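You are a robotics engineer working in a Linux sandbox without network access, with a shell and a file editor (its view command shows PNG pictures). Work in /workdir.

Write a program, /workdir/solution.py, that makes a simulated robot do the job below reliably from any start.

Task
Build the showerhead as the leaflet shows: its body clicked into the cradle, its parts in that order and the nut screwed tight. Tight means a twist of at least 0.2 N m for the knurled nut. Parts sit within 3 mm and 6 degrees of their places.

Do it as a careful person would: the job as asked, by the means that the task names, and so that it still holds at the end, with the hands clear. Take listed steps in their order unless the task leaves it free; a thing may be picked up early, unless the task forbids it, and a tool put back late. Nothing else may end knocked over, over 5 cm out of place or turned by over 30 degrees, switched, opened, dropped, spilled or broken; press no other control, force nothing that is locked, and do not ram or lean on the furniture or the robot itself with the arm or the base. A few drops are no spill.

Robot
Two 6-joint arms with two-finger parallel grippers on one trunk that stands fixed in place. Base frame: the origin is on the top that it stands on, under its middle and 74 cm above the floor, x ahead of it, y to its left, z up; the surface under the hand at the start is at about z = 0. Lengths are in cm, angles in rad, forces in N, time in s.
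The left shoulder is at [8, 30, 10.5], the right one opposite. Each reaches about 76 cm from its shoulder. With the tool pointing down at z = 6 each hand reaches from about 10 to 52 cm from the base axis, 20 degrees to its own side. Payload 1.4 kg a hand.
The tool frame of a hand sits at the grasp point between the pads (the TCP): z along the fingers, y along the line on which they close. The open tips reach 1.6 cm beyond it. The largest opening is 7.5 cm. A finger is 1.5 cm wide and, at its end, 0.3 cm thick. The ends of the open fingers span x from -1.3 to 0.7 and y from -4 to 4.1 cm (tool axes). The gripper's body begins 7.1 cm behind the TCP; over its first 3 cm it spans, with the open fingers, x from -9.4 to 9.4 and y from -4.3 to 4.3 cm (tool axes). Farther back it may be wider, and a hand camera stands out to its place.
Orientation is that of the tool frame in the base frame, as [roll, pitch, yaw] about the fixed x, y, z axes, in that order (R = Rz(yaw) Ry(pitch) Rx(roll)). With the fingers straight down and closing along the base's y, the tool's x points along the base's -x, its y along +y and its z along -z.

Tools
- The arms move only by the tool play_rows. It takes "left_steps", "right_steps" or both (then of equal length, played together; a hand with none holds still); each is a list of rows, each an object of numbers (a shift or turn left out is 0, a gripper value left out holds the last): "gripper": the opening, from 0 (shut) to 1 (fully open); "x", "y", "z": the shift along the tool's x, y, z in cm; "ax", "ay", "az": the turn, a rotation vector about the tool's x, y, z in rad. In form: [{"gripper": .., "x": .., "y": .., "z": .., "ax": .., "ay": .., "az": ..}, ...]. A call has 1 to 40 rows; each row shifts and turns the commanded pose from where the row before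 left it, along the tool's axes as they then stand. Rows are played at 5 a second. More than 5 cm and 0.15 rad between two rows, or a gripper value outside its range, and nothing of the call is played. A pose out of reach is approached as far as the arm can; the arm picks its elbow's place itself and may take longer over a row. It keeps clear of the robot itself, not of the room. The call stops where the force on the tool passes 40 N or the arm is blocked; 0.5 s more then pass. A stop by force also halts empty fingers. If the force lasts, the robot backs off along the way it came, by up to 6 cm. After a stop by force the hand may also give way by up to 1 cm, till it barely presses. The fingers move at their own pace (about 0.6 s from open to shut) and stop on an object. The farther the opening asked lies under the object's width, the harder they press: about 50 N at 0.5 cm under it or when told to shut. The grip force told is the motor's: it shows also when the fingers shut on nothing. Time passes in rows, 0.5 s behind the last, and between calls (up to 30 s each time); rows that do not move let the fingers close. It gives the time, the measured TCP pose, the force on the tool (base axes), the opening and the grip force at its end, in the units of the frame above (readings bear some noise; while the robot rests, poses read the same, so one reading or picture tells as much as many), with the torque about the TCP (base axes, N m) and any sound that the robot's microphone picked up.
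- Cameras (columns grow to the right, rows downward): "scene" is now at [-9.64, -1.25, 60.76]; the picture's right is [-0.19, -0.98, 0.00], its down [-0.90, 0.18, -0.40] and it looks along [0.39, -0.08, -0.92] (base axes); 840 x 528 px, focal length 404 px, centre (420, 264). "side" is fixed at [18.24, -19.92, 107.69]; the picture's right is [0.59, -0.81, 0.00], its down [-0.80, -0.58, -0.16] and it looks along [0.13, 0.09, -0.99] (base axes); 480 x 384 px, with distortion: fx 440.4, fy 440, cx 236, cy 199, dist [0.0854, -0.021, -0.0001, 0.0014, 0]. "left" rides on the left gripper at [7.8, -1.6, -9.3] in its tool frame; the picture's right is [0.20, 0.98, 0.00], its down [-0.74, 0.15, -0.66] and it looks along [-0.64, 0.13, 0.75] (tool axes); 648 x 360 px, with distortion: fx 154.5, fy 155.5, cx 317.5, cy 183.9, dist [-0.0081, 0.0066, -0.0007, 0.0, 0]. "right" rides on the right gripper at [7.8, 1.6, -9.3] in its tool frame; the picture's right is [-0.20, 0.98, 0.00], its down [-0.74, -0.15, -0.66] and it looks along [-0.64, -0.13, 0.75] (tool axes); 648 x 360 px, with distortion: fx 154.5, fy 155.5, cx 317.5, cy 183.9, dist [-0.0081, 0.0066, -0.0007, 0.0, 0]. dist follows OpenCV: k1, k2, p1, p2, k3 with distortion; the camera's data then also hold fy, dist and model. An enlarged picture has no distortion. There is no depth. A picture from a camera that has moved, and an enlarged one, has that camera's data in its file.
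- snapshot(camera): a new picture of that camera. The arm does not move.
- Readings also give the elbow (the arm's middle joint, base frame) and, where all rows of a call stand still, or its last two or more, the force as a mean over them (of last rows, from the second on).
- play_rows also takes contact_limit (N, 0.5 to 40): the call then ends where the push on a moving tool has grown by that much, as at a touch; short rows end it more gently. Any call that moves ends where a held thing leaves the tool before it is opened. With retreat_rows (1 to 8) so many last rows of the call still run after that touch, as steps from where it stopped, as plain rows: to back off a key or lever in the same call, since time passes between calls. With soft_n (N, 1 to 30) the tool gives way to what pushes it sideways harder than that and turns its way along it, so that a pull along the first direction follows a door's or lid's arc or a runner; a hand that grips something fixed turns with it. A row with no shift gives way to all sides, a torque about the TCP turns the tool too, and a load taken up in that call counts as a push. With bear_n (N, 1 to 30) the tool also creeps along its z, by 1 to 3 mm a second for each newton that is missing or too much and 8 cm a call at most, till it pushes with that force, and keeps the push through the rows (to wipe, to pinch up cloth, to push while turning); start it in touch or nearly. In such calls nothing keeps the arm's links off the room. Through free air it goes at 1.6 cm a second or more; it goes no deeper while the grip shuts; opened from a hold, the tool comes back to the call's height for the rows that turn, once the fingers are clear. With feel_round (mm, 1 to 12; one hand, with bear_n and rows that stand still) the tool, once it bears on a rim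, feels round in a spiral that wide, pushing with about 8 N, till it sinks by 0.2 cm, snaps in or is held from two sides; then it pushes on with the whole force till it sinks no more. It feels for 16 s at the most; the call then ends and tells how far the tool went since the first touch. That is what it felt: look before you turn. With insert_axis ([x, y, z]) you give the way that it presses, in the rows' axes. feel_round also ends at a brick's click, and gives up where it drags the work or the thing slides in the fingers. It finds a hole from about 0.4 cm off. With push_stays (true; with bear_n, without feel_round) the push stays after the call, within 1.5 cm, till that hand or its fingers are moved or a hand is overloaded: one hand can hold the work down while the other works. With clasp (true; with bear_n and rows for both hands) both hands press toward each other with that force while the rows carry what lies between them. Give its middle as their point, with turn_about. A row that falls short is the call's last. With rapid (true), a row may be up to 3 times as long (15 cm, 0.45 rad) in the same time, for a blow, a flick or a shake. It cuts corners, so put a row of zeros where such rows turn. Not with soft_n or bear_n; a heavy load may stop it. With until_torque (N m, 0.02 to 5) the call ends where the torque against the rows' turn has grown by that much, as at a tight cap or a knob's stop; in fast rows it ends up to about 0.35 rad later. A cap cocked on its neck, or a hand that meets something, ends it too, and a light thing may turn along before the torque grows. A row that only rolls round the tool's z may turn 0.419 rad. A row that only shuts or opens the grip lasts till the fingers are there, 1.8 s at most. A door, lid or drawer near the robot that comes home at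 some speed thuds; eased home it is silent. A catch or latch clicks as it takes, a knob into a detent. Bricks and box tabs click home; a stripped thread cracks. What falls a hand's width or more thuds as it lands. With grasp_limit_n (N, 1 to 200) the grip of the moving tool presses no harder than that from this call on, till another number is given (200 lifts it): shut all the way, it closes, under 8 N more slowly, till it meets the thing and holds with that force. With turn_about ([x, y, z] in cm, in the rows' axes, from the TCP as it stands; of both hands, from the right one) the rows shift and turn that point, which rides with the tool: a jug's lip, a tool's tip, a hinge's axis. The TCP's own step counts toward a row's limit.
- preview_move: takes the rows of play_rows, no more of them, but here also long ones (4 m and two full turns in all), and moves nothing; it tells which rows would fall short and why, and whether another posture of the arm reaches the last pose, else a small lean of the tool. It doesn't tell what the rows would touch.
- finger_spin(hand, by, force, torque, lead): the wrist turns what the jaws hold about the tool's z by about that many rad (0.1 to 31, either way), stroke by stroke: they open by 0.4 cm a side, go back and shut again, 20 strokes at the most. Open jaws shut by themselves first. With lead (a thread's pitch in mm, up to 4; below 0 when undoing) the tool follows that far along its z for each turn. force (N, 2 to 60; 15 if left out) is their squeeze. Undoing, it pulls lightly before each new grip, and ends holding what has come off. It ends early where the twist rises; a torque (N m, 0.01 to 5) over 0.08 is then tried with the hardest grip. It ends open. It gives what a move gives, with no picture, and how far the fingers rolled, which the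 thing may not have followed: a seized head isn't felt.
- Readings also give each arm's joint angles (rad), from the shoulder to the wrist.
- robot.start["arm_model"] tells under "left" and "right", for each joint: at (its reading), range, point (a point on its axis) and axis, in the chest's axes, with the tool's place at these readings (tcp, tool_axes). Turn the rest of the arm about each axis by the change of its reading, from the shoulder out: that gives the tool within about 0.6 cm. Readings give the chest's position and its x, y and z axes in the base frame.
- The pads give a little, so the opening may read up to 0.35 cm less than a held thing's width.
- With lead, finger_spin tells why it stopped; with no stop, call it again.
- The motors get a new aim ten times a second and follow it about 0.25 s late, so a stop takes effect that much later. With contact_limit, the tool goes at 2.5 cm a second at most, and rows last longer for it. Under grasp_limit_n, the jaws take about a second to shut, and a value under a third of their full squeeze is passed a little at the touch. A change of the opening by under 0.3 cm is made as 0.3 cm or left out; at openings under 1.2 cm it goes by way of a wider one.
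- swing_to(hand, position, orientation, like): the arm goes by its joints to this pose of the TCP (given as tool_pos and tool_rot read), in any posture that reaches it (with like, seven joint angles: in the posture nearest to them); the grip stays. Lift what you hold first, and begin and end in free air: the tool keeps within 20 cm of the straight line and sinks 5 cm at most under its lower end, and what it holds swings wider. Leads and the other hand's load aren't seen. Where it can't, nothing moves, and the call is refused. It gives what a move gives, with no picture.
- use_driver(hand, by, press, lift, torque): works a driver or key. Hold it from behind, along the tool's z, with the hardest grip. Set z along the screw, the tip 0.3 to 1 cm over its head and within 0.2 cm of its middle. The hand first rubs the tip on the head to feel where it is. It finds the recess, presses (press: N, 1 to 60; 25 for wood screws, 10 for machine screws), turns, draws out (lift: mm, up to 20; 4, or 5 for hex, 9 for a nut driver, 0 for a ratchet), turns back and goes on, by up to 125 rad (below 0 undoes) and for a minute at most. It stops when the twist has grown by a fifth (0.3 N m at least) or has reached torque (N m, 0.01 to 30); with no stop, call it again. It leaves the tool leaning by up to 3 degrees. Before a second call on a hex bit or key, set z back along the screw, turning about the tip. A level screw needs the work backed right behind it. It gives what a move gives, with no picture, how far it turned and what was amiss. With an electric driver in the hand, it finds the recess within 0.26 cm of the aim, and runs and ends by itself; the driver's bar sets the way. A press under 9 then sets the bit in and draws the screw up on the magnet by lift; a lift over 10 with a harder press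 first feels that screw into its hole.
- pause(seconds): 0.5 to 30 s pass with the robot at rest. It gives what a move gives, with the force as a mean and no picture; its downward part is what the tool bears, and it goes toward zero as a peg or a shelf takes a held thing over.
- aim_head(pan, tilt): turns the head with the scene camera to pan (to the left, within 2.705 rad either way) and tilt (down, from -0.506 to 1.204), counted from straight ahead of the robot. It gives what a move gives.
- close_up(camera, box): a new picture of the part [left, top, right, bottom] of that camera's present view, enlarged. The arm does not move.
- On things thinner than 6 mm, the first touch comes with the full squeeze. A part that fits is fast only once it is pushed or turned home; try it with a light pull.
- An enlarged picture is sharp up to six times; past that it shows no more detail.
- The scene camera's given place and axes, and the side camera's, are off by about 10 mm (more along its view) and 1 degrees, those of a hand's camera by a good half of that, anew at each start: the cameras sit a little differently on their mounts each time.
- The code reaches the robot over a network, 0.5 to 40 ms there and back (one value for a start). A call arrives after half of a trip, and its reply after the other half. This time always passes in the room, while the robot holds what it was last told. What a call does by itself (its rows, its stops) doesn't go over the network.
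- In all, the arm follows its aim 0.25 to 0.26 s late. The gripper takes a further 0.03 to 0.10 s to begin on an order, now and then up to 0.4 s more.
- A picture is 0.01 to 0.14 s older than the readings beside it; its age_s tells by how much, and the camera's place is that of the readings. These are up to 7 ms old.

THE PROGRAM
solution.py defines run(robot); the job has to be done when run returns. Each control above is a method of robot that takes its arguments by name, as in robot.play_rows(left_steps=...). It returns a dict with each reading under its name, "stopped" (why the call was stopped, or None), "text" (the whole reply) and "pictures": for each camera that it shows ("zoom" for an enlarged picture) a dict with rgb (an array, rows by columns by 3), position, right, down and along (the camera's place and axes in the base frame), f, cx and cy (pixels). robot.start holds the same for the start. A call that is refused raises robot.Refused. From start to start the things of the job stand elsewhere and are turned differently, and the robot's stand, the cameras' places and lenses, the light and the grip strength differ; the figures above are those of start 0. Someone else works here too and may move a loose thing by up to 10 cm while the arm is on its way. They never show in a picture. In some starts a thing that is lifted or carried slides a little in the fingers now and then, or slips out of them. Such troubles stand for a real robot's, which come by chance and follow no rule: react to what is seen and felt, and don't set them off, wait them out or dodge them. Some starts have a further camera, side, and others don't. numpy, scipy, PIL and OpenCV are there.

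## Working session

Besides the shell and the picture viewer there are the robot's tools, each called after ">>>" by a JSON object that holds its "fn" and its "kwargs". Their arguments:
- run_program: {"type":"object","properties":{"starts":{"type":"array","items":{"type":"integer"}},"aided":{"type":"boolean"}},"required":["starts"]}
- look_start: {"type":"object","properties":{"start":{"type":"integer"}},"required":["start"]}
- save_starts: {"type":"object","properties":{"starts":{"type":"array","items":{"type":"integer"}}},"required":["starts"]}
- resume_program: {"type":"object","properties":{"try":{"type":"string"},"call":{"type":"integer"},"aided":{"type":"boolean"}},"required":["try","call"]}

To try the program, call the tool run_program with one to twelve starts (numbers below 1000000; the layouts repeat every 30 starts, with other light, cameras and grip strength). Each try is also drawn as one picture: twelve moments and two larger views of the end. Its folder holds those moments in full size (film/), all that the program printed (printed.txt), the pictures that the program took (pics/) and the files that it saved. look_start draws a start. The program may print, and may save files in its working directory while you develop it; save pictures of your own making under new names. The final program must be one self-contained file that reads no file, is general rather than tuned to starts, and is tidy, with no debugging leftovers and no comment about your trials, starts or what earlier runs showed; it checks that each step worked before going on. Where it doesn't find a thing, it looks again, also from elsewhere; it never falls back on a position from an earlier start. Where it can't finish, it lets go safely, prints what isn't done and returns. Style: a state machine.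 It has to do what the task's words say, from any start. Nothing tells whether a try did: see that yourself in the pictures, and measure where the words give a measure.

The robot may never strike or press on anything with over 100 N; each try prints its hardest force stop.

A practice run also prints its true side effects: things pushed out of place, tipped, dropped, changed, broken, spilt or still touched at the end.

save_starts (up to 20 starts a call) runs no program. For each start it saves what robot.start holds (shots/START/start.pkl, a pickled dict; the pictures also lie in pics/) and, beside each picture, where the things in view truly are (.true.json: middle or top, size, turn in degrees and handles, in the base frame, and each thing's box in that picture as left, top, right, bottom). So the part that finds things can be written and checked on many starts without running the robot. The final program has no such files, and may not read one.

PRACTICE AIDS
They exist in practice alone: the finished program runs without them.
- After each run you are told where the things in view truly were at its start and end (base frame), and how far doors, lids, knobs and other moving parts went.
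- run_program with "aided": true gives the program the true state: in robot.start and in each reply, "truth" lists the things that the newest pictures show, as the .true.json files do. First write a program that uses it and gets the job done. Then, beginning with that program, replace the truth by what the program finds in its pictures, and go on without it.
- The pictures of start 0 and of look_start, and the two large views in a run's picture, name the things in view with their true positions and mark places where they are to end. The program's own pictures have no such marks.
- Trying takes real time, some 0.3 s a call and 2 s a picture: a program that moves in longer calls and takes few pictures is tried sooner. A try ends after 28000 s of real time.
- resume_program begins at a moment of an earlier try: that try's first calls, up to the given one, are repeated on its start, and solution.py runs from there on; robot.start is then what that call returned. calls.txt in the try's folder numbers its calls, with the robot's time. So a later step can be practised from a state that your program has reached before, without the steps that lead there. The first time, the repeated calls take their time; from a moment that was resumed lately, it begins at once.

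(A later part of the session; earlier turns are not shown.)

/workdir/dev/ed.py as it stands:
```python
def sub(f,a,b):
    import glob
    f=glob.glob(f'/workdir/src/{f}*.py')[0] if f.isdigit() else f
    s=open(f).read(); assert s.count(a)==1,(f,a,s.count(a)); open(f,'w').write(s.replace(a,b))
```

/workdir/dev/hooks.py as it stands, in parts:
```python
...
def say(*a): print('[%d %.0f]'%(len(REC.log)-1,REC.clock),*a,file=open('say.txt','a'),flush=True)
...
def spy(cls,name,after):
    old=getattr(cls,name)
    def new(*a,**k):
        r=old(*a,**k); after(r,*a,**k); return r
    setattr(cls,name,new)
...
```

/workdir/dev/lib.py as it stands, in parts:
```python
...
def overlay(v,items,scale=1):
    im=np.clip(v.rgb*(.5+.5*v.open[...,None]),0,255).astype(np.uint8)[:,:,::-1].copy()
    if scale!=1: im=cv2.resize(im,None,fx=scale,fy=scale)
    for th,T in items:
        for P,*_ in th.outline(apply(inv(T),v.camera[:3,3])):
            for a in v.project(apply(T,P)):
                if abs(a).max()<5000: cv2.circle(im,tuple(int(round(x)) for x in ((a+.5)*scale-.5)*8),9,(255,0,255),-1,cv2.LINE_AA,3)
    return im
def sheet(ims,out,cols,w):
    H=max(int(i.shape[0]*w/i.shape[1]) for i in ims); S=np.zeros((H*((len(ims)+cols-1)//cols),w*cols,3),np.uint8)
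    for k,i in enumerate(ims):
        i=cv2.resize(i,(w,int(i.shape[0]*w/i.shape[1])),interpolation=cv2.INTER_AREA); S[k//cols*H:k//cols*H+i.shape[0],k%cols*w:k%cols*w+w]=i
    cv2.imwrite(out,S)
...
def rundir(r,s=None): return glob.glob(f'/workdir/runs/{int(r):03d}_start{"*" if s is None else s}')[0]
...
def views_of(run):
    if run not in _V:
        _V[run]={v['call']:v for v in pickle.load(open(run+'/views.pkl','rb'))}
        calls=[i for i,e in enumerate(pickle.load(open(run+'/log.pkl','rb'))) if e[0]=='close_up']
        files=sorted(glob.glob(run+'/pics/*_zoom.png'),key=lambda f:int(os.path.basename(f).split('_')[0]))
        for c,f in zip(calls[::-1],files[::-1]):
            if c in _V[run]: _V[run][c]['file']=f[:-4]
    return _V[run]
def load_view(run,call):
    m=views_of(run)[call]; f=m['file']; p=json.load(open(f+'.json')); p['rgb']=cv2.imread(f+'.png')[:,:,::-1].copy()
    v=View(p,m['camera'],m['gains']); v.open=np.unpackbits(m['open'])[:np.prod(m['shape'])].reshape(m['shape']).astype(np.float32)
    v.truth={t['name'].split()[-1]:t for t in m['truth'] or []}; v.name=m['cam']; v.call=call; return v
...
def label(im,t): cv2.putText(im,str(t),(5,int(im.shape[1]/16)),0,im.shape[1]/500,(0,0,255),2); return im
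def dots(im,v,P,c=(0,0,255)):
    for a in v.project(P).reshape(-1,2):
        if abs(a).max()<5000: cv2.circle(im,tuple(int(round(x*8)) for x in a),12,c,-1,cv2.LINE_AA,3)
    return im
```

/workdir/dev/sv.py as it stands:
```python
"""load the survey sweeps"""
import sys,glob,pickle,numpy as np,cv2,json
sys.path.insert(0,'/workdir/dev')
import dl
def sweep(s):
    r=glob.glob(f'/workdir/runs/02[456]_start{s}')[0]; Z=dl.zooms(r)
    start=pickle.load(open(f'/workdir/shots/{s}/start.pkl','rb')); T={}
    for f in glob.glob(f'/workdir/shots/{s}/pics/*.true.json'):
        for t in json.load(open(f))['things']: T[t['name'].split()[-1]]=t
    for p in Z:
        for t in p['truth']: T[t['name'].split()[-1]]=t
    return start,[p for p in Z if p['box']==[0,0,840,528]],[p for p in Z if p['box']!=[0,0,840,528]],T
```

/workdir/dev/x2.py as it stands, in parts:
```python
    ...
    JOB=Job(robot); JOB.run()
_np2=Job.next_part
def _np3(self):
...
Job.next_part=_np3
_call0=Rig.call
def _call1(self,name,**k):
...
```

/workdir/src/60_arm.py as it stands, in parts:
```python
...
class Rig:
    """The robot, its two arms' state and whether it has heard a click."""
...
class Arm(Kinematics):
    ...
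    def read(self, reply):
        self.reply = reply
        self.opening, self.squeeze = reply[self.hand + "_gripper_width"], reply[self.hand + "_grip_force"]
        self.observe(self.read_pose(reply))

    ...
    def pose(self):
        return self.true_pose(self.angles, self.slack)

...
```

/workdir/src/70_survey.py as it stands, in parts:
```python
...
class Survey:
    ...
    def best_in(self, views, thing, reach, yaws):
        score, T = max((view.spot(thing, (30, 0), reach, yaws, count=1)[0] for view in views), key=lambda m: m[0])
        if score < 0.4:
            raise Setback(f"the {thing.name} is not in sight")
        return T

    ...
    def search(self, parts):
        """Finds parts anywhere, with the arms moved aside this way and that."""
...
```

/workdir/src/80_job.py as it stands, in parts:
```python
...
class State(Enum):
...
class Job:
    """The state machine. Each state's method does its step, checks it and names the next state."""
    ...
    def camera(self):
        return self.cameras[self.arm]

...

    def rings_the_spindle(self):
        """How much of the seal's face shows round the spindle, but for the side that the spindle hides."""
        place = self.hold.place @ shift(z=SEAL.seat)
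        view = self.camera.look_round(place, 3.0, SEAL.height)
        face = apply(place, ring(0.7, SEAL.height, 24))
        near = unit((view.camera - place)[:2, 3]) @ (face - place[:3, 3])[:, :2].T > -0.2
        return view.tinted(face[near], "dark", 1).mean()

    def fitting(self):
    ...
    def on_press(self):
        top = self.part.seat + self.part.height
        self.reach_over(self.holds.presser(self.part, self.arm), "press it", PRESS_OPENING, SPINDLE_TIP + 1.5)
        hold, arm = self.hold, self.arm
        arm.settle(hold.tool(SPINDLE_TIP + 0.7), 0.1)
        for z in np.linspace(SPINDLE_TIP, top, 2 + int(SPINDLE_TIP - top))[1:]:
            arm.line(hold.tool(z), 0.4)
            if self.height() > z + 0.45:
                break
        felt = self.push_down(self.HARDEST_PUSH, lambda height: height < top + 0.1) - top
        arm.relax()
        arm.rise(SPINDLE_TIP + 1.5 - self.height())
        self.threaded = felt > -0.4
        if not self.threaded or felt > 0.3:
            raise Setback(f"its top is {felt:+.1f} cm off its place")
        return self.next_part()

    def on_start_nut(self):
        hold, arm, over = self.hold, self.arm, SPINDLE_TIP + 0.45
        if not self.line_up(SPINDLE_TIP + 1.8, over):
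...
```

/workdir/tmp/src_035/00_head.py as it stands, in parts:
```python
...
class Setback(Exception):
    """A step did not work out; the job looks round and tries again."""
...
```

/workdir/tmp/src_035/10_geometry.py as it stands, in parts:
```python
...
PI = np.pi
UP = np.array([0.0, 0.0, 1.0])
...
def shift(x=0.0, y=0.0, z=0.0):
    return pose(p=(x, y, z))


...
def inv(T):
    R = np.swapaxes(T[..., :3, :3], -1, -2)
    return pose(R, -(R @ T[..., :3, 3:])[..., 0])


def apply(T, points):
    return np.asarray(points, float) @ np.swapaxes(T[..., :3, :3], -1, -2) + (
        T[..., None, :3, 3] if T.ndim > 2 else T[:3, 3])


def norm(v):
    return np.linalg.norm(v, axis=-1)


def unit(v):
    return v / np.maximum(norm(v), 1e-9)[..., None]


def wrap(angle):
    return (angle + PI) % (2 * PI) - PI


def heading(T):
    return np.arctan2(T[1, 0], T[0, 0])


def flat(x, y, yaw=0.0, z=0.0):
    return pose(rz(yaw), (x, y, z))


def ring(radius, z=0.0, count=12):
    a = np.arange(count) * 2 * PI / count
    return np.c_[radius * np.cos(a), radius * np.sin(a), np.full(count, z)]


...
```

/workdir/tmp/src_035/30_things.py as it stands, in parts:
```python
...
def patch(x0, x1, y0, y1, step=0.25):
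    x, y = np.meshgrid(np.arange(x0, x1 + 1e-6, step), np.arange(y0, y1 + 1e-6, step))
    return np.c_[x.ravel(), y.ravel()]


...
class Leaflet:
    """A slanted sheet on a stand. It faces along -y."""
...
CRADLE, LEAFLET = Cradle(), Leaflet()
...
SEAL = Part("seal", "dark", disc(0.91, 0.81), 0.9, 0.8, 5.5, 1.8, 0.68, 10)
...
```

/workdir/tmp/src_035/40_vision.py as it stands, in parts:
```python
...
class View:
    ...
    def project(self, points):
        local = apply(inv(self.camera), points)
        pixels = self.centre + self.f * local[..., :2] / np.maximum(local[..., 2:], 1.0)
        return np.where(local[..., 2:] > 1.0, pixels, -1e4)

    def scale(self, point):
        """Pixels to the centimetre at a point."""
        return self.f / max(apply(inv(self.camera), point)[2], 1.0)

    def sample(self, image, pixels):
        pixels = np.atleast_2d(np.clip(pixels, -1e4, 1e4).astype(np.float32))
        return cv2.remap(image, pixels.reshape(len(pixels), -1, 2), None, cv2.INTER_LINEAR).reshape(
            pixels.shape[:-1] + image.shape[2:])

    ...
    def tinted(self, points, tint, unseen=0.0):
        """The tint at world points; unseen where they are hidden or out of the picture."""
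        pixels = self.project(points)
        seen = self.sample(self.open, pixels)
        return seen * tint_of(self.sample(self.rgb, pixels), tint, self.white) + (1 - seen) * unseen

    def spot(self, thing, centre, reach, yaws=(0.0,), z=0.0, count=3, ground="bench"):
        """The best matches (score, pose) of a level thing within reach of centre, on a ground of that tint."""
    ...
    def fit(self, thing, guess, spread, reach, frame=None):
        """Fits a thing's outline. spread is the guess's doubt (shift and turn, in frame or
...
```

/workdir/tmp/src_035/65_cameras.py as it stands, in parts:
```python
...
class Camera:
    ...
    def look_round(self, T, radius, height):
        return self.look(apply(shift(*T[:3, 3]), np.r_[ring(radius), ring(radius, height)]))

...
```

```bash
cd /workdir; cat > dev/t12.py <<'EOF'
from lib import *
import re
ims=[]
for run in sorted(glob.glob('/workdir/runs/039_*')):
    for l in open(run+'/say.txt'):
        if 'RINGS' in l and 'none' not in l:
            c=int(l.split()[0][1:]); v=load_view(run,c)
            st=pickle.load(open(run+'/state_seal.pkl','rb')); cr=st['places']['cradle']
            s,T=v.spot(SEAL,cr[:2,3],3.0,z=SEAL.seat,count=1,ground='blue')[0]
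            f=v.fit(SEAL,T,[.5,.5,.15,.005,.005,0],.7)
            print(run[-8:],l.split()[-1],'%.2f'%s,(T-cr)[:2,3],'%.2f'%f.share,(f.pose-cr)[:3,3])
            im=overlay(v,[(SEAL,f.pose)]); dots(im,v,apply(cr,ring(.7,6.3,24))); ims.append(label(im,run[-3:]))
sheet(ims,'/workdir/tmp/a.png',4,300)
EOF
cd dev; python t12.py
```

```text
start106 0.64 0.26 [-2.25 -3.  ] 0.33 [-1.7  -2.87  5.53]
_start33 1.00 0.20 [-0.25 -0.25] 0.81 [ 0.04 -0.03  5.51]
_start58 1.00 0.26 [-1.25 -0.75] 0.18 [-1.3  -0.68  5.49]
_start61 1.00 0.25 [-1.75  2.75] 0.30 [-1.48  2.67  5.52]
_start69 0.71 0.20 [-1.   -0.75] 0.18 [-1.1  -1.1   5.47]
_start73 1.00 0.26 [0. 0.] 0.79 [ 0.01 -0.07  5.4 ]
_start74 1.00 0.22 [2.5  1.75] 0.18 [2.17 1.88 5.46]
_start76 0.92 0.21 [-0.25  0.  ] 0.78 [ 0.09 -0.05  5.39]
_start85 0.78 0.19 [-0.25 -0.25] 0.82 [-0.   -0.03  5.35]
_start86 1.00 0.38 [ 0.   -0.25] 0.72 [0.26 0.03 5.45]
_start89 1.00 0.26 [-0.25  0.25] 0.80 [ 0.   -0.12  5.35]
_start90 0.79 0.22 [0. 0.] 0.68 [-0.02 -0.    5.37]
```

View /workdir/tmp/a.png

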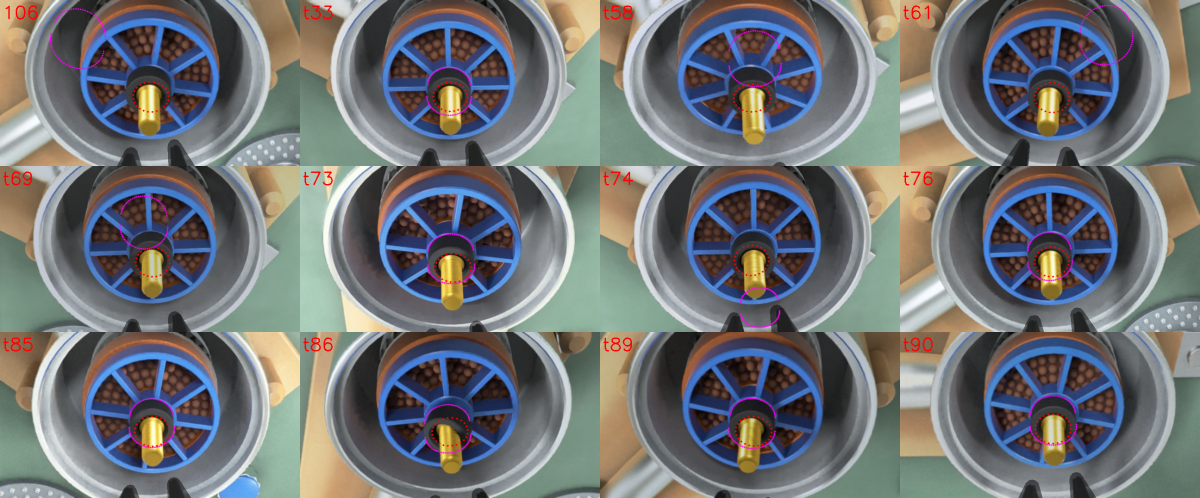

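```bash
cd /workdir; cat > dev/t12.py <<'EOF'
from lib import *
import re
for run in sorted(glob.glob('/workdir/runs/039_*')):
    out=[]
    for l in open(run+'/say.txt'):
        if 'RINGS' in l:
            c=int(l.split()[0][1:]); v=load_view(run,c)
            st=pickle.load(open(run+'/state_seal.pkl','rb')); cr=st['places']['cradle']; place=cr@shift(z=SEAL.seat)
            f=v.fit(SEAL,place,[.15,.15,.1,0,0,0],.4)
            def near(P): return P[unit((v.camera-place)[:2,3])@(P-f.pose[:3,3])[:,:2].T>0.1]
            a=v.tinted(near(apply(f.pose,ring(.7,.8,24))),'dark',1).mean()
            b=v.tinted(near(apply(f.pose,ring(.9,.45,24))),'dark',1).mean()
            out.append('%s share %.2f top %.2f wall %.2f'%('none' if 'none' in l else 'SEAL',f.share,a,b))
    print(run[-8:],' | '.join(out))
EOF
cd dev; python t12.py
```

```text
start106 none share 0.02 top 0.09 wall 0.00 | SEAL share 0.80 top 1.00 wall 0.97
_start33 none share 0.01 top 0.05 wall 0.00 | SEAL share 0.82 top 1.00 wall 0.86
_start58 none share 0.06 top 0.00 wall 0.00 | SEAL share 0.73 top 1.00 wall 0.90
_start61 none share 0.00 top 0.00 wall 0.00 | SEAL share 0.79 top 1.00 wall 0.90
_start69 none share 0.04 top 0.04 wall 0.00 | SEAL share 0.81 top 1.00 wall 0.90
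_start73 none share 0.04 top 0.06 wall 0.09 | SEAL share 0.80 top 1.00 wall 0.91
_start74 none share 0.07 top 0.07 wall 0.00 | SEAL share 0.74 top 1.00 wall 0.89
_start76 none share 0.06 top 0.09 wall 0.00 | SEAL share 0.80 top 1.00 wall 0.86
_start85 none share 0.03 top 0.16 wall 0.00 | SEAL share 0.82 top 1.00 wall 0.82
_start86 none share 0.01 top 0.00 wall 0.02 | SEAL share 0.65 top 0.85 wall 1.00
_start89 none share 0.03 top 0.08 wall 0.00 | SEAL share 0.77 top 1.00 wall 0.88
_start90 none share 0.07 top 0.00 wall 0.00 | SEAL share 0.70 top 1.00 wall 0.82
```

```bash
cd /workdir; cat > tmp/e.py <<'EOF'
import sys; sys.path.insert(0,'dev')
from ed import sub
sub('80','''    def rings_the_spindle(self):
        """How much of the seal's face shows round the spindle, but for the side that the spindle hides."""
        place = self.hold.place @ shift(z=SEAL.seat)
        view = self.camera.look_round(place, 3.0, SEAL.height)
        face = apply(place, ring(0.7, SEAL.height, 24))
        near = unit((view.camera - place)[:2, 3]) @ (face - place[:3, 3])[:, :2].T > -0.2
        return view.tinted(face[near], "dark", 1).mean()
''','''    def seal_rings_spindle(self):
        """Whether the seal shows in its place; if it lay beside the spindle, it would feel the same."""
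        place = self.hold.place @ shift(z=SEAL.seat)
        view = self.camera.look_round(place, 3.0, SEAL.height)
        return view.fit(SEAL, place, (0.15, 0.15, 0.1, 0, 0, 0), 0.4).share > 0.25
''')
sub('80','''            raise Setback(f"its top is {felt:+.1f} cm off its place")
''','''            raise Setback(f"its top is {felt:+.1f} cm off its place")
        if self.part is SEAL and not self.seal_rings_spindle():
            self.threaded = self.visits[SEAL, State.PRESS] < 3  # it is looked at again before it counts as lost
            raise Setback("it does not show round the spindle")
''')
EOF
python tmp/e.py
python - <<'EOF'
import re
s=open('/workdir/dev/x2.py').read()
a=s.index('_np2=Job.next_part'); b=s.index('_call0=Rig.call')
s=s[:a]+"spy(Job,'seal_rings_spindle',lambda r,self:say('  RINGS',r,'%.2f'%VIEWS[-1]['fits'][-1][3]))\n"+s[b:]
open('/workdir/dev/x2.py','w').write(s)
EOF
cat > dev/t13.py <<'EOF'
from lib import *
ims=[]
for run in sorted(glob.glob('/workdir/runs/039_*')):
    V=views_of(run); st=pickle.load(open(run+'/state_seal.pkl','rb')); L=st['places']['leaflet']; best=None
    X,Z=np.meshgrid(np.linspace(-21,21,400),np.linspace(26.5,0,280)); P=np.stack([X,LEAFLET.FRONT+(LEAFLET.TOP[0]-LEAFLET.FRONT)*Z/26.5,Z],-1)
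    for c,m in V.items():
        if m['cam']=='scene' and 'file' in m and c<80:
            v=load_view(run,c); px=v.project(apply(L,P.reshape(-1,3))).reshape(280,400,2); s=v.sample(v.open,px).mean()**3*v.scale(L[:3,3])
            if best is None or s>best[0]: best=s,v.sample(v.rgb,px)
    ims.append(label(np.clip(best[1],0,255).astype(np.uint8)[:,:,::-1].copy(),run[-3:]))
sheet(ims,'/workdir/tmp/a.png',4,400)
EOF
cd dev; python t13.py
```

```text
(no output)
```

View /workdir/tmp/a.png

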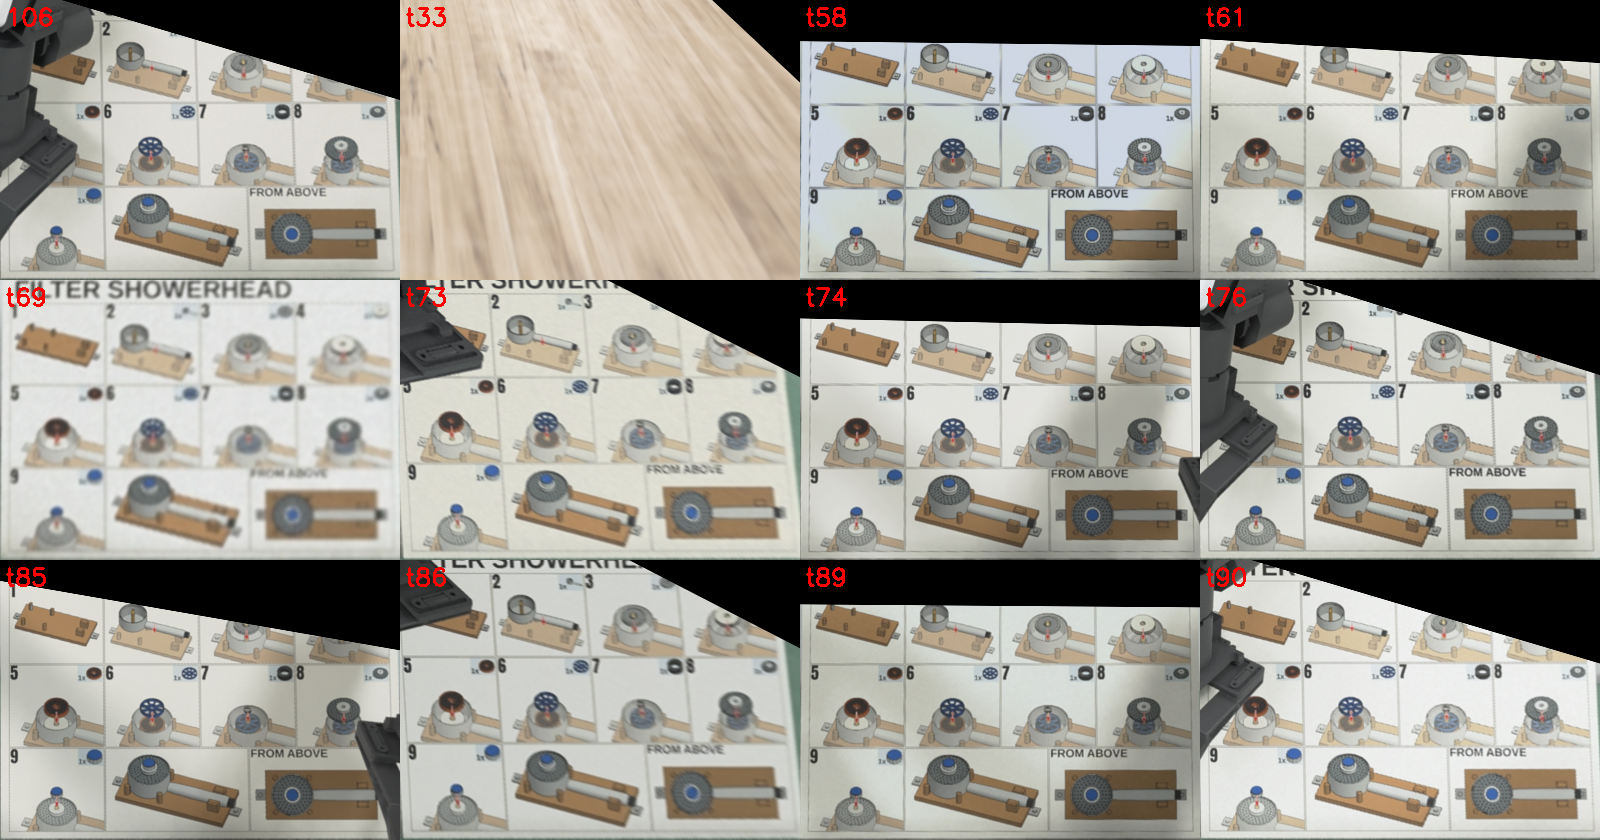

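```bash
cd /workdir; cat > dev/t14.py <<'EOF'
from lib import *
for run in sorted(glob.glob('/workdir/runs/0[2-9]*')):
    try: st=pickle.load(open(run+'/state_body.pkl','rb')); log=pickle.load(open(run+'/log.pkl','rb'))
    except Exception: continue
    t=[t for e in log for t in (e[2].get('truth') or []) if 'leaflet' in t['name']]
    if not t: continue
    t=t[0]; L=st['places']['leaflet']; e=L[:2,3]-t['centre'][:2]; a=np.degrees(wrap(heading(L)-np.radians(t['yaw'])))
    if norm(e)>1.5 or abs(a)>3 or '039' in run: print(run[14:],e,'%.1f'%a,L[:2,3],t['centre'],t['yaw'],len(st['bench']),st['walls'])
EOF
cd dev; python t14.py
```

```text
029_start3 [-86.32  40.11] 179.6 [-24.12  18.31] [62.2, -21.8, 13.3] -89.0 553 [(array([[1., 0., 0.]]), array([-33.99]))]
029_start5 [-86.51  47.34] -175.9 [-19.21  22.64] [67.3, -24.7, 13.3] -94.0 522 [(array([[1., 0., 0.]]), array([-28.9]))]
031_start47 [-85.47   2.99] -177.0 [-18.87  29.69] [66.6, 26.7, 13.3] -93.0 481 [(array([[ 1., -0.,  0.]]), array([-28.56]))]
039_start106 [0.42 0.21] -0.5 [56.72 13.21] [56.3, 13.0, 13.3] -46.0 423 [(array([[-0.71, -0.71,  0.  ]]), array([-66.66]))]
039_start33 [-86.36  51.27] 179.8 [-24.16  29.47] [62.2, -21.8, 13.3] -89.0 543 [(array([[1., 0., 0.]]), array([-34.1]))]
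039_start58 [0.6  0.28] -0.2 [67.2   3.78] [66.6, 3.5, 13.3] -86.0 500 [(array([[-1., -0.,  0.]]), array([-81.72]))]
039_start61 [0.34 0.03] 0.1 [65.84 -6.87] [65.5, -6.9, 13.3] -88.0 487 [(array([[-1.,  0.,  0.]]), array([-81.75]))]
039_start69 [0.71 0.01] 0.4 [ 66.91 -18.19] [66.2, -18.2, 13.3] -94.0 509 [(array([[-1.,  0.,  0.]]), array([-81.86]))]
039_start73 [0.47 0.14] -0.4 [58.87 28.14] [58.4, 28.0, 13.3] 1.0 406 [(array([[ 0., -1.,  0.]]), array([-41.98]))]
039_start74 [0.67 0.14] -0.1 [65.67 -8.26] [65.0, -8.4, 13.3] -91.0 489 [(array([[-1., -0.,  0.]]), array([-81.73]))]
039_start76 [0.25 0.23] -0.5 [56.55 13.23] [56.3, 13.0, 13.3] -46.0 421 [(array([[-0.71, -0.71,  0.  ]]), array([-66.53]))]
039_start85 [0.36 0.01] -0.3 [ 61.16 -10.29] [60.8, -10.3, 13.3] -81.0 502 [(array([[-1., -0.,  0.]]), array([-76.34]))]
039_start86 [0.51 0.13] -0.1 [56.41 24.73] [55.9, 24.6, 13.3] -1.0 409 [(array([[-0., -1.,  0.]]), array([-41.81]))]
039_start89 [ 0.35 -0.04] -0.4 [60.95 -2.94] [60.6, -2.9, 13.3] -90.0 542 [(array([[-1.,  0.,  0.]]), array([-76.74]))]
039_start90 [0.36 0.12] -0.1 [56.36 17.22] [56.0, 17.1, 13.3] -44.0 496 [(array([[-0.71, -0.71,  0.  ]]), array([-66.52]))]
```

```bash
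cd /workdir; cat > dev/t15.py <<'EOF'
from lib import *
def pano(run):
    log=pickle.load(open(run+'/log.pkl','rb')); V=views_of(run)
    cs=[i+1 for i,e in enumerate(log) if e[0]=='aim_head' and e[1]['tilt']==1.1 and e[1]['pan'] in (0,-1.2,1.2)]
    t=[t for e in log for t in (e[2].get('truth') or []) if 'leaflet' in t['name']]
    return [load_view(run,c) for c in cs[3:6]],flat(*t[0]['centre'][:2],np.radians(t[0]['yaw'])),cs[5]
if __name__=='__main__':
    ims=[]
    for run in [rundir(39,33),rundir(29,5),rundir(31,47)]:
        vs,T,_=pano(run)
        for v in vs:
            m=v.spot(LEAFLET,(30,0),55,np.arange(72)*PI/36,count=2)
            print(run[-12:],[('%.2f'%s,P[:2,3],round(np.degrees(heading(P)))) for s,P in m],'true %.2f'%v.spot(LEAFLET,T[:2,3],2,heading(T)+np.array([-.04,0,.04]),count=1)[0][0])
            ims.append(overlay(v,[(LEAFLET,m[0][1]),(LEAFLET,T)]))
    sheet(ims,'/workdir/tmp/a.png',3,500)
EOF
cd dev; python t15.py
```

```text
/039_start33 [('0.60', array([-23.,  30.]), 90), ('0.60', array([-23., -33.]), 90)] true 0.47
/039_start33 [('0.59', array([-23., -17.]), 90), ('0.54', array([-23. , -43.5]), 90)] true 0.53
/039_start33 [('0.50', array([-23.5,  16. ]), 90), ('0.33', array([84.5, 23.5]), -90)] true 0.09
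s/029_start5 [('0.55', array([-18.5, -29. ]), 90), ('0.46', array([-18.5,  26.5]), 90)] true 0.45
s/029_start5 [('0.52', array([-18.5, -18.5]), 90), ('0.45', array([-18.5, -45.5]), 90)] true 0.39
s/029_start5 [('0.57', array([-18.5,  23. ]), 90), ('0.24', array([85. , 23.5]), -140)] true 0.01
/031_start47 [('0.61', array([-18. ,  29.5]), 90), ('0.39', array([34.5, 12.5]), -90)] true 0.34
/031_start47 [('0.48', array([-18.5, -18.5]), 90), ('0.28', array([ 14.5, -55. ]), 175)] true 0.01
/031_start47 [('0.53', array([-18. ,  34.5]), 90), ('0.33', array([35. , 28.5]), -85)] true 0.27
```

View /workdir/tmp/a.png

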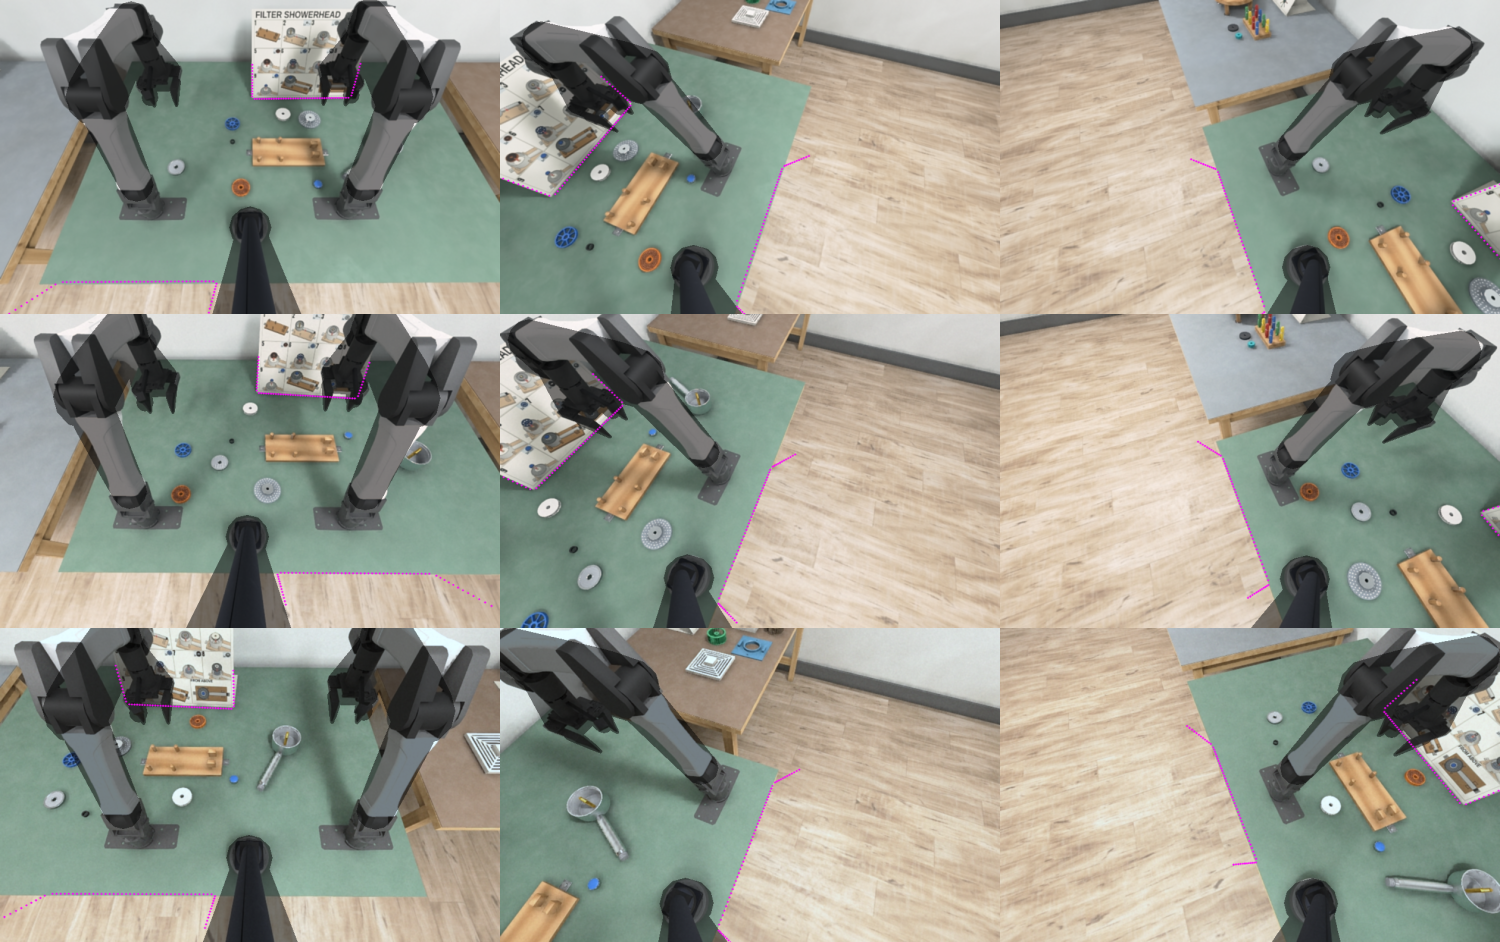

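```bash
cd /workdir; cat > dev/t16.py <<'EOF'
from t15 import *
import lib
def layers(self):
    rows=[(z,tint,patch(-20.5,20.5,*[self.face(0,z)[1]]*2)) for z,tint in ((1.0,'grey'),(6.0,'paper'))]
    end=patch(22.5,25,self.FRONT+.5,self.FRONT+2)
    return rows+[(0.0,'bench',points) for points in (patch(-20.5,20.5,self.FRONT-2,self.FRONT-1),end,end*(-1,1))]
if len(sys.argv)>1: Leaflet.layers=layers
seen=set()
for run in sorted(glob.glob('/workdir/runs/0[23][0-9]_*'))[::-1]:
    s=int(run.split('start')[1])
    if s in seen: continue
    try: vs,T,_=pano(run); assert len(vs)==3
    except Exception as e: continue
    seen.add(s)
    ms=[m for v in vs for m in v.spot(LEAFLET,(30,0),55,np.arange(72)*PI/36,count=2)]
    good=[norm((P-T)[:2,3])<6 and abs(wrap(heading(P)-heading(T)))<.2 for _,P in ms]
    b=max([m for m,g in zip(ms,good) if g]+[(0,T)],key=lambda m:m[0]); f=max([m for m,g in zip(ms,good) if not g],key=lambda m:m[0])
    print(s%30,s,'true %.2f'%b[0],apply(inv(T),b[1][:3,3])[:2].round(1),'false %.2f'%f[0],apply(inv(T),f[1][:3,3])[:2].round(0),flush=True)
EOF
cd dev; time python t16.py new | sort -k4,4n | awk '{printf "%s%s",$0,(NR%2?" | ":"\n")}'
```

```text
3 3 true 0.00 [0. 0.] false 0.42 [-6.  0.] | 17 47 true 0.33 [-0.3 -0.6] false 0.30 [  1. -85.]
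5 5 true 0.33 [-2.7 -0.5] false 0.42 [-9.  1.] | 3 33 true 0.43 [-1.8  0.3] false 0.42 [-6.  0.]
9 39 true 0.55 [-0.7 -0.2] false 0.29 [-43. -87.] | 9 69 true 0.61 [-0.2  0.3] false 0.30 [-41. -87.]
14 44 true 0.70 [-2.4 -0. ] false 0.29 [ 23. -83.] | 14 74 true 0.71 [-1.9  0.5] false 0.30 [ 12. -83.]
26 26 true 0.71 [ 1.6 -0.1] false 0.23 [-43. -67.] | 26 86 true 0.72 [ 2.1 -0.1] false 0.28 [ -2. -30.]
4 34 true 0.72 [0.1 0.9] false 0.31 [ 18. -83.] | 2 2 true 0.74 [-0.4  0.7] false 0.30 [  3. -83.]
26 56 true 0.75 [ 1.6 -0.1] false 0.37 [28.  6.] | 14 14 true 0.76 [ 1.1 -0.5] false 0.36 [-10.   1.]
7 7 true 0.79 [-0.   0.3] false 0.30 [-33. -80.] | 10 40 true 0.80 [0.6 0.2] false 0.29 [ 31. -88.]
1 1 true 0.81 [-0.4  0. ] false 0.29 [-9.  3.] | 15 45 true 0.81 [ 0.9 -0.9] false 0.30 [  8. -82.]
6 36 true 0.81 [ 0.4 -0.3] false 0.31 [-46. -81.] | 1 61 true 0.82 [-0.4  0. ] false 0.28 [ 21. -85.]
25 85 true 0.82 [1.2 0. ] false 0.29 [ -4. -85.] | 13 73 true 0.85 [ 2.1 -0. ] false 0.27 [-12. -33.]
13 13 true 0.86 [ 1.6 -0. ] false 0.30 [-13. -33.] | 13 43 true 0.86 [ 1.6 -0. ] false 0.20 [-55.  23.]
16 76 true 0.96 [0.8 0.2] false 0.34 [-29. -83.] | 21 21 true 0.96 [-0.3  0.1] false 0.58 [-6.  1.]
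16 46 true 0.97 [0.8 0.2] false 0.27 [-27. -83.] | 16 106 true 0.98 [0.8 0.2] false 0.31 [-28. -83.]
16 16 true 0.98 [ 0.5 -0.2] false 0.28 [-27. -83.] | 24 54 true 0.98 [ 0.8 -0.3] false 0.34 [-32. -82.]
0 0 true 0.99 [ 0.8 -0.1] false 0.29 [-27. -85.] | 0 60 true 0.99 [0.4 0.3] false 0.36 [-6.  1.]
0 90 true 0.99 [0.8 0.6] false 0.27 [-39. -22.] | 11 41 true 0.99 [ 0.2 -0.2] false 0.32 [ 11. -51.]
18 48 true 0.99 [0.  0.3] false 0.29 [ 20. -87.] | 19 49 true 0.99 [-0.1  0.1] false 0.34 [13.  1.]
24 24 true 0.99 [0.4 0. ] false 0.34 [-13.   2.] | 28 58 true 0.99 [0.  0.4] false 0.51 [-7. -0.]
29 89 true 0.99 [ 0.1 -0.6] false 0.41 [ 8. -0.] | 8 8 true 0.99 [ 0.7 -0.1] false 0.35 [-26. -83.]
12 42 true 1.00 [0.1 0.5] false 0.31 [-32. -86.] | 20 50 true 1.00 [ 0.1 -0.2] false 0.38 [-5. -1.]
22 52 true 1.00 [0.1 0.5] false 0.34 [-6. -5.] | 
real	4m53.790s
user	4m48.551s
sys	0m5.360s
```

```bash
cd /workdir; cat > tmp/e.py <<'EOF'
import sys; sys.path.insert(0,'dev')
from ed import sub
sub('30','''        ends = patch(22, 24, self.FRONT - 1, self.FRONT + 1)
        return rows + [(0.0, "bench", patch(-20.5, 20.5, self.FRONT - 2, self.FRONT - 1)),
                       (0.0, "bench", np.r_[ends, ends * (-1, 1)])]
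''','''        front, end = patch(-20.5, 20.5, self.FRONT - 2, self.FRONT - 1), patch(22.5, 25, self.FRONT + 1, self.FRONT + 3)
        return rows + [(0.0, "bench", points) for points in (front, end, end * (-1, 1))]
''')
sub('40','''            tint, unseen = (ground, 0.6) if tint == "bench" else (tint, 0.1)
            layer = self.tinted(grid + height * UP, tint, unseen).astype(np.float32)
''','''            unseen = 0.6 if tint in ("bench", "paper") else 0.1
            layer = self.tinted(grid + height * UP, ground if tint == "bench" else tint, unseen).astype(np.float32)
''')
EOF
python tmp/e.py
cat > dev/t16.py <<'EOF'
from t15 import *
seen=set(); only=[int(a) for a in sys.argv[1:]]
for run in sorted(glob.glob('/workdir/runs/0[23][0-9]_*'))[::-1]:
    s=int(run.split('start')[1])
    if s in seen or only and s not in only: continue
    try: vs,T,_=pano(run); assert len(vs)==3
    except Exception as e: continue
    seen.add(s)
    ms=[m for v in vs for m in v.spot(LEAFLET,(50,0),45,np.arange(72)*PI/36,count=2)]
    good=[norm((P-T)[:2,3])<12 and abs(wrap(heading(P)-heading(T)))<.2 for _,P in ms]
    b=max([m for m,g in zip(ms,good) if g]+[(0,T)],key=lambda m:m[0]); f=max([m for m,g in zip(ms,good) if not g],key=lambda m:m[0])
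    print(s%30,s,'true %.2f'%b[0],apply(inv(T),b[1][:3,3])[:2].round(1),'false %.2f'%f[0],apply(inv(T),f[1][:3,3])[:2].round(0),flush=True)
EOF
cd dev; time python t16.py | sort -k4,4n | awk '{printf "%s%s",$0,(NR%2?" | ":"\n")}'
```

```text
3 3 true 0.50 [ 1.2 -0.2] false 0.40 [  1. -33.] | 3 33 true 0.57 [ 1.2 -0.7] false 0.39 [-11. -32.]
17 47 true 0.60 [-0.3 -0.6] false 0.55 [ -1. -31.] | 5 5 true 0.61 [ 1.4 -0.7] false 0.49 [  6. -32.]
26 86 true 0.62 [2.1 0.4] false 0.41 [-12. -38.] | 26 26 true 0.63 [1.6 0.4] false 0.33 [ -3. -29.]
13 13 true 0.64 [ 1.6 -0. ] false 0.37 [-18. -41.] | 13 43 true 0.64 [ 1.6 -0. ] false 0.41 [ -7. -32.]
26 56 true 0.64 [2.1 0.4] false 0.45 [28.  6.] | 14 44 true 0.66 [-0.9 -0.5] false 0.49 [ 20. -30.]
9 39 true 0.66 [-0.2  0.3] false 0.36 [-48.  22.] | 13 73 true 0.67 [ 2.1 -0.5] false 0.36 [-10. -41.]
14 74 true 0.69 [-0.4  0.5] false 0.50 [ 20. -30.] | 9 69 true 0.73 [-0.2  0.3] false 0.36 [-47.  22.]
1 61 true 0.78 [-0.4  0. ] false 0.38 [ -2. -31.] | 10 40 true 0.78 [0.6 0.2] false 0.44 [ -4. -32.]
14 14 true 0.79 [ 1.1 -0.5] false 0.51 [ 20. -30.] | 1 1 true 0.81 [0.1 0.5] false 0.38 [ -2. -31.]
15 45 true 0.82 [ 0.9 -0.9] false 0.39 [-18. -27.] | 4 34 true 0.83 [ 0.1 -0.1] false 0.46 [ 12. -30.]
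2 2 true 0.84 [-0.4  0.2] false 0.54 [ 11. -31.] | 25 85 true 0.88 [ 0.2 -0.3] false 0.47 [-12. -29.]
6 36 true 0.88 [ 0.9 -0.3] false 0.38 [ -3. -30.] | 16 16 true 0.89 [ 1.2 -0.2] false 0.47 [ 12. -28.]
7 7 true 0.89 [ 0.  -0.2] false 0.38 [ -0. -27.] | 24 54 true 0.91 [1.1 0. ] false 0.49 [  7. -26.]
8 8 true 0.91 [ 1.2 -0.4] false 0.41 [25. 12.] | 16 46 true 0.92 [1.2 0.5] false 0.48 [ 12. -28.]
24 24 true 0.93 [1.1 0. ] false 0.49 [  8. -27.] | 16 106 true 0.94 [0.8 0.2] false 0.48 [ 12. -28.]
16 76 true 0.94 [0.8 0.2] false 0.49 [ 12. -28.] | 0 60 true 0.95 [ 1.1 -0.4] false 0.41 [-13. -32.]
0 90 true 0.95 [1.5 0.6] false 0.41 [-13. -31.] | 0 0 true 0.96 [ 1.5 -0.1] false 0.40 [-13. -32.]
21 21 true 0.96 [-0.7 -0.1] false 0.59 [-10. -24.] | 11 41 true 0.99 [ 0.2 -0.2] false 0.41 [ -1. -32.]
18 48 true 0.99 [0.  0.3] false 0.37 [ 10. -32.] | 19 49 true 0.99 [-0.1  0.1] false 0.37 [ 20. -26.]
28 58 true 0.99 [0.  0.4] false 0.40 [  5. -33.] | 29 89 true 0.99 [ 0.1 -0.6] false 0.40 [ 21. -32.]
12 42 true 1.00 [0.1 0.5] false 0.47 [ 11. -32.] | 20 50 true 1.00 [ 0.1 -0.2] false 0.36 [  1. -33.]
22 52 true 1.00 [0.1 0.5] false 0.46 [ -6. -34.] | 
real	3m19.205s
user	3m16.568s
sys	0m2.640s
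```

```bash
cd /workdir; cat > tmp/e.py <<'EOF'
import sys; sys.path.insert(0,'dev')
from ed import sub
sub('30','''        rows = [(z, "paper", patch(-20.5, 20.5, *[self.face(0, z)[1]] * 2)) for z in (1.0, 6.0)]
''','''        rows = [(z, tint, patch(-20.5, 20.5, *[self.face(0, z)[1]] * 2)) for z, tint in ((1, "paper"), (6, "print"))]
''')
sub('30','''0, -UP, "paper", 40)''','''0, -UP, "print", 40)''')
sub('30','''0, (x, 0, 0), "paper")''','''0, (x, 0, 0), "print")''')
sub('40','''"paper": "wood"}''','''"print": "wood"}''')
sub('40','''("bench", "paper") else''','''("bench", "paper", "print") else''')
EOF
python tmp/e.py; cd dev; time python t16.py | sort -k4,4n | awk '{printf "%s%s",$0,(NR%2?" | ":"\n")}'
```

```text
3 3 true 0.50 [ 1.2 -0.2] false 0.35 [-45.  24.] | 3 33 true 0.57 [ 1.2 -0.7] false 0.36 [-44.  25.]
17 47 true 0.60 [-0.3 -0.6] false 0.39 [43. 26.] | 26 86 true 0.61 [2.1 0.4] false 0.28 [ -2. -30.]
5 5 true 0.61 [ 1.4 -0.7] false 0.42 [-47.  19.] | 26 26 true 0.63 [1.6 0.4] false 0.33 [28.  6.]
13 13 true 0.64 [ 1.6 -0. ] false 0.37 [28.  6.] | 13 43 true 0.64 [ 1.6 -0. ] false 0.39 [31.  8.]
26 56 true 0.64 [2.1 0.4] false 0.45 [28.  6.] | 14 44 true 0.66 [-0.9 -0.5] false 0.36 [ 20. -31.]
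9 39 true 0.66 [-0.2  0.3] false 0.36 [-48.  22.] | 13 73 true 0.67 [ 2.1 -0.5] false 0.30 [29.  6.]
14 74 true 0.69 [-0.4  0.5] false 0.31 [-13.   6.] | 9 69 true 0.73 [-0.2  0.3] false 0.36 [-47.  22.]
1 61 true 0.78 [-0.4  0. ] false 0.29 [-29. -52.] | 10 40 true 0.78 [0.6 0.2] false 0.30 [ 25. -55.]
14 14 true 0.79 [ 1.1 -0.5] false 0.29 [ 23. -43.] | 1 1 true 0.81 [0.1 0.5] false 0.33 [-11.  -1.]
15 45 true 0.82 [ 0.9 -0.9] false 0.28 [-14. -14.] | 4 34 true 0.83 [ 0.1 -0.1] false 0.35 [-46.  26.]
2 2 true 0.84 [-0.4  0.2] false 0.35 [-45.  28.] | 25 85 true 0.88 [ 0.2 -0.3] false 0.35 [-11.   6.]
6 36 true 0.88 [ 0.9 -0.3] false 0.31 [-46.  29.] | 16 16 true 0.89 [ 1.2 -0.2] false 0.38 [25. 13.]
7 7 true 0.89 [ 0.  -0.2] false 0.29 [-47. -39.] | 24 54 true 0.91 [1.1 0. ] false 0.29 [-0. 36.]
8 8 true 0.91 [ 1.2 -0.4] false 0.41 [25. 12.] | 16 46 true 0.92 [1.2 0.5] false 0.31 [ -1. -71.]
24 24 true 0.93 [1.1 0. ] false 0.26 [ 49. -19.] | 16 106 true 0.94 [0.8 0.2] false 0.42 [25. 13.]
16 76 true 0.94 [0.8 0.2] false 0.31 [ -1. -71.] | 0 60 true 0.95 [ 1.1 -0.4] false 0.30 [ 45. -43.]
0 90 true 0.95 [1.5 0.6] false 0.28 [ 44. -42.] | 0 0 true 0.96 [ 1.5 -0.1] false 0.38 [25. 12.]
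21 21 true 0.96 [-0.7 -0.1] false 0.27 [ 30. -19.] | 11 41 true 0.99 [ 0.2 -0.2] false 0.32 [ 11. -51.]
18 48 true 0.99 [0.  0.3] false 0.29 [ 25. -45.] | 19 49 true 0.99 [-0.1  0.1] false 0.36 [ 39. -38.]
28 58 true 0.99 [0.  0.4] false 0.29 [-31. -43.] | 29 89 true 0.99 [ 0.1 -0.6] false 0.30 [-39.  33.]
12 42 true 1.00 [0.1 0.5] false 0.35 [ 25. -44.] | 20 50 true 1.00 [ 0.1 -0.2] false 0.29 [ 40. -49.]
22 52 true 1.00 [0.1 0.5] false 0.34 [-6. -5.] | 
real	3m35.660s
user	3m32.432s
sys	0m2.836s
```

```bash
cd /workdir; cat > tmp/e.py <<'EOF'
import sys; sys.path.insert(0,'dev')
from ed import sub
sub('70','''    def best_in(self, views, thing, reach, yaws):
        score, T = max((view.spot(thing, (30, 0), reach, yaws, count=1)[0] for view in views), key=lambda m: m[0])
''','''    def best_in(self, views, thing, yaws):
        """The best match of a fixture on the bench ahead of the robot."""
        score, T = max((view.spot(thing, (50, 0), 45, yaws, count=1)[0] for view in views), key=lambda m: m[0])
''')
sub('70','''CRADLE, 40, np.arange(24)''','''CRADLE, np.arange(24)''')
sub('70','''LEAFLET, 55, np.arange(72)''','''LEAFLET, np.arange(72)''')
EOF
python tmp/e.py
cat > dev/audit.py <<'EOF'
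import sys,glob,pickle,re,numpy as np,collections
for run in sorted(glob.glob('/workdir/runs/%03d_*'%int(sys.argv[1]))):
    log=pickle.load(open(run+'/log.pkl','rb'))
    heard=collections.Counter(l[:40] for e in log for l in e[2].get('text','').split('\n') if l.startswith('heard'))
    F=max((np.linalg.norm(e[2][h+'_force']),i) for i,e in enumerate(log) for h in ('left','right') if h+'_force' in e[2])
    tw=[re.search(r'turn ([\d.]+) twist ([-\d.]+)',l).groups() for l in open(run+'/say.txt') if 'twist' in l]
    print(run[18:],'F %.0f@%d'%F,'last',tw[-3:],dict(heard))
EOF
python dev/audit.py 39
```

```text
start106 F 23@656 last [('38.0', '0.33'), ('38.1', '0.36'), ('38.4', '0.55')] {'heard: snap': 1}
start33 F 26@329 last [('37.9', '0.35'), ('38.0', '0.4'), ('38.1', '0.57')] {'heard: snap': 1}
start58 F 22@250 last [('38.1', '0.3'), ('38.2', '0.36'), ('38.3', '0.46')] {'heard: snap': 1}
start61 F 26@502 last [('36.2', '0.08'), ('38.1', '0.38'), ('38.2', '0.45')] {'heard: snap': 1}
start69 F 27@404 last [('38.1', '0.35'), ('38.2', '0.38'), ('38.3', '0.5')] {'heard: snap': 1}
start73 F 24@271 last [('38.4', '0.32'), ('38.4', '0.42'), ('38.5', '0.46')] {'heard: snap': 1}
start74 F 26@584 last [('38.0', '0.33'), ('38.1', '0.35'), ('38.2', '0.47')] {'heard: snap': 1}
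start76 F 23@436 last [('38.2', '0.32'), ('38.3', '0.4'), ('38.4', '0.47')] {'heard: snap': 1}
start85 F 20@245 last [('38.1', '0.33'), ('38.2', '0.43'), ('38.3', '0.53')] {'heard: snap': 1}
start86 F 20@749 last [('37.7', '0.29'), ('37.8', '0.4'), ('37.9', '0.45')] {'heard: snap': 1}
start89 F 29@749 last [('38.3', '0.26'), ('38.4', '0.37'), ('38.5', '0.44')] {'heard: snap': 1}
start90 F 22@266 last [('38.1', '0.3'), ('38.2', '0.37'), ('38.3', '0.45')] {'heard: snap': 1}
```

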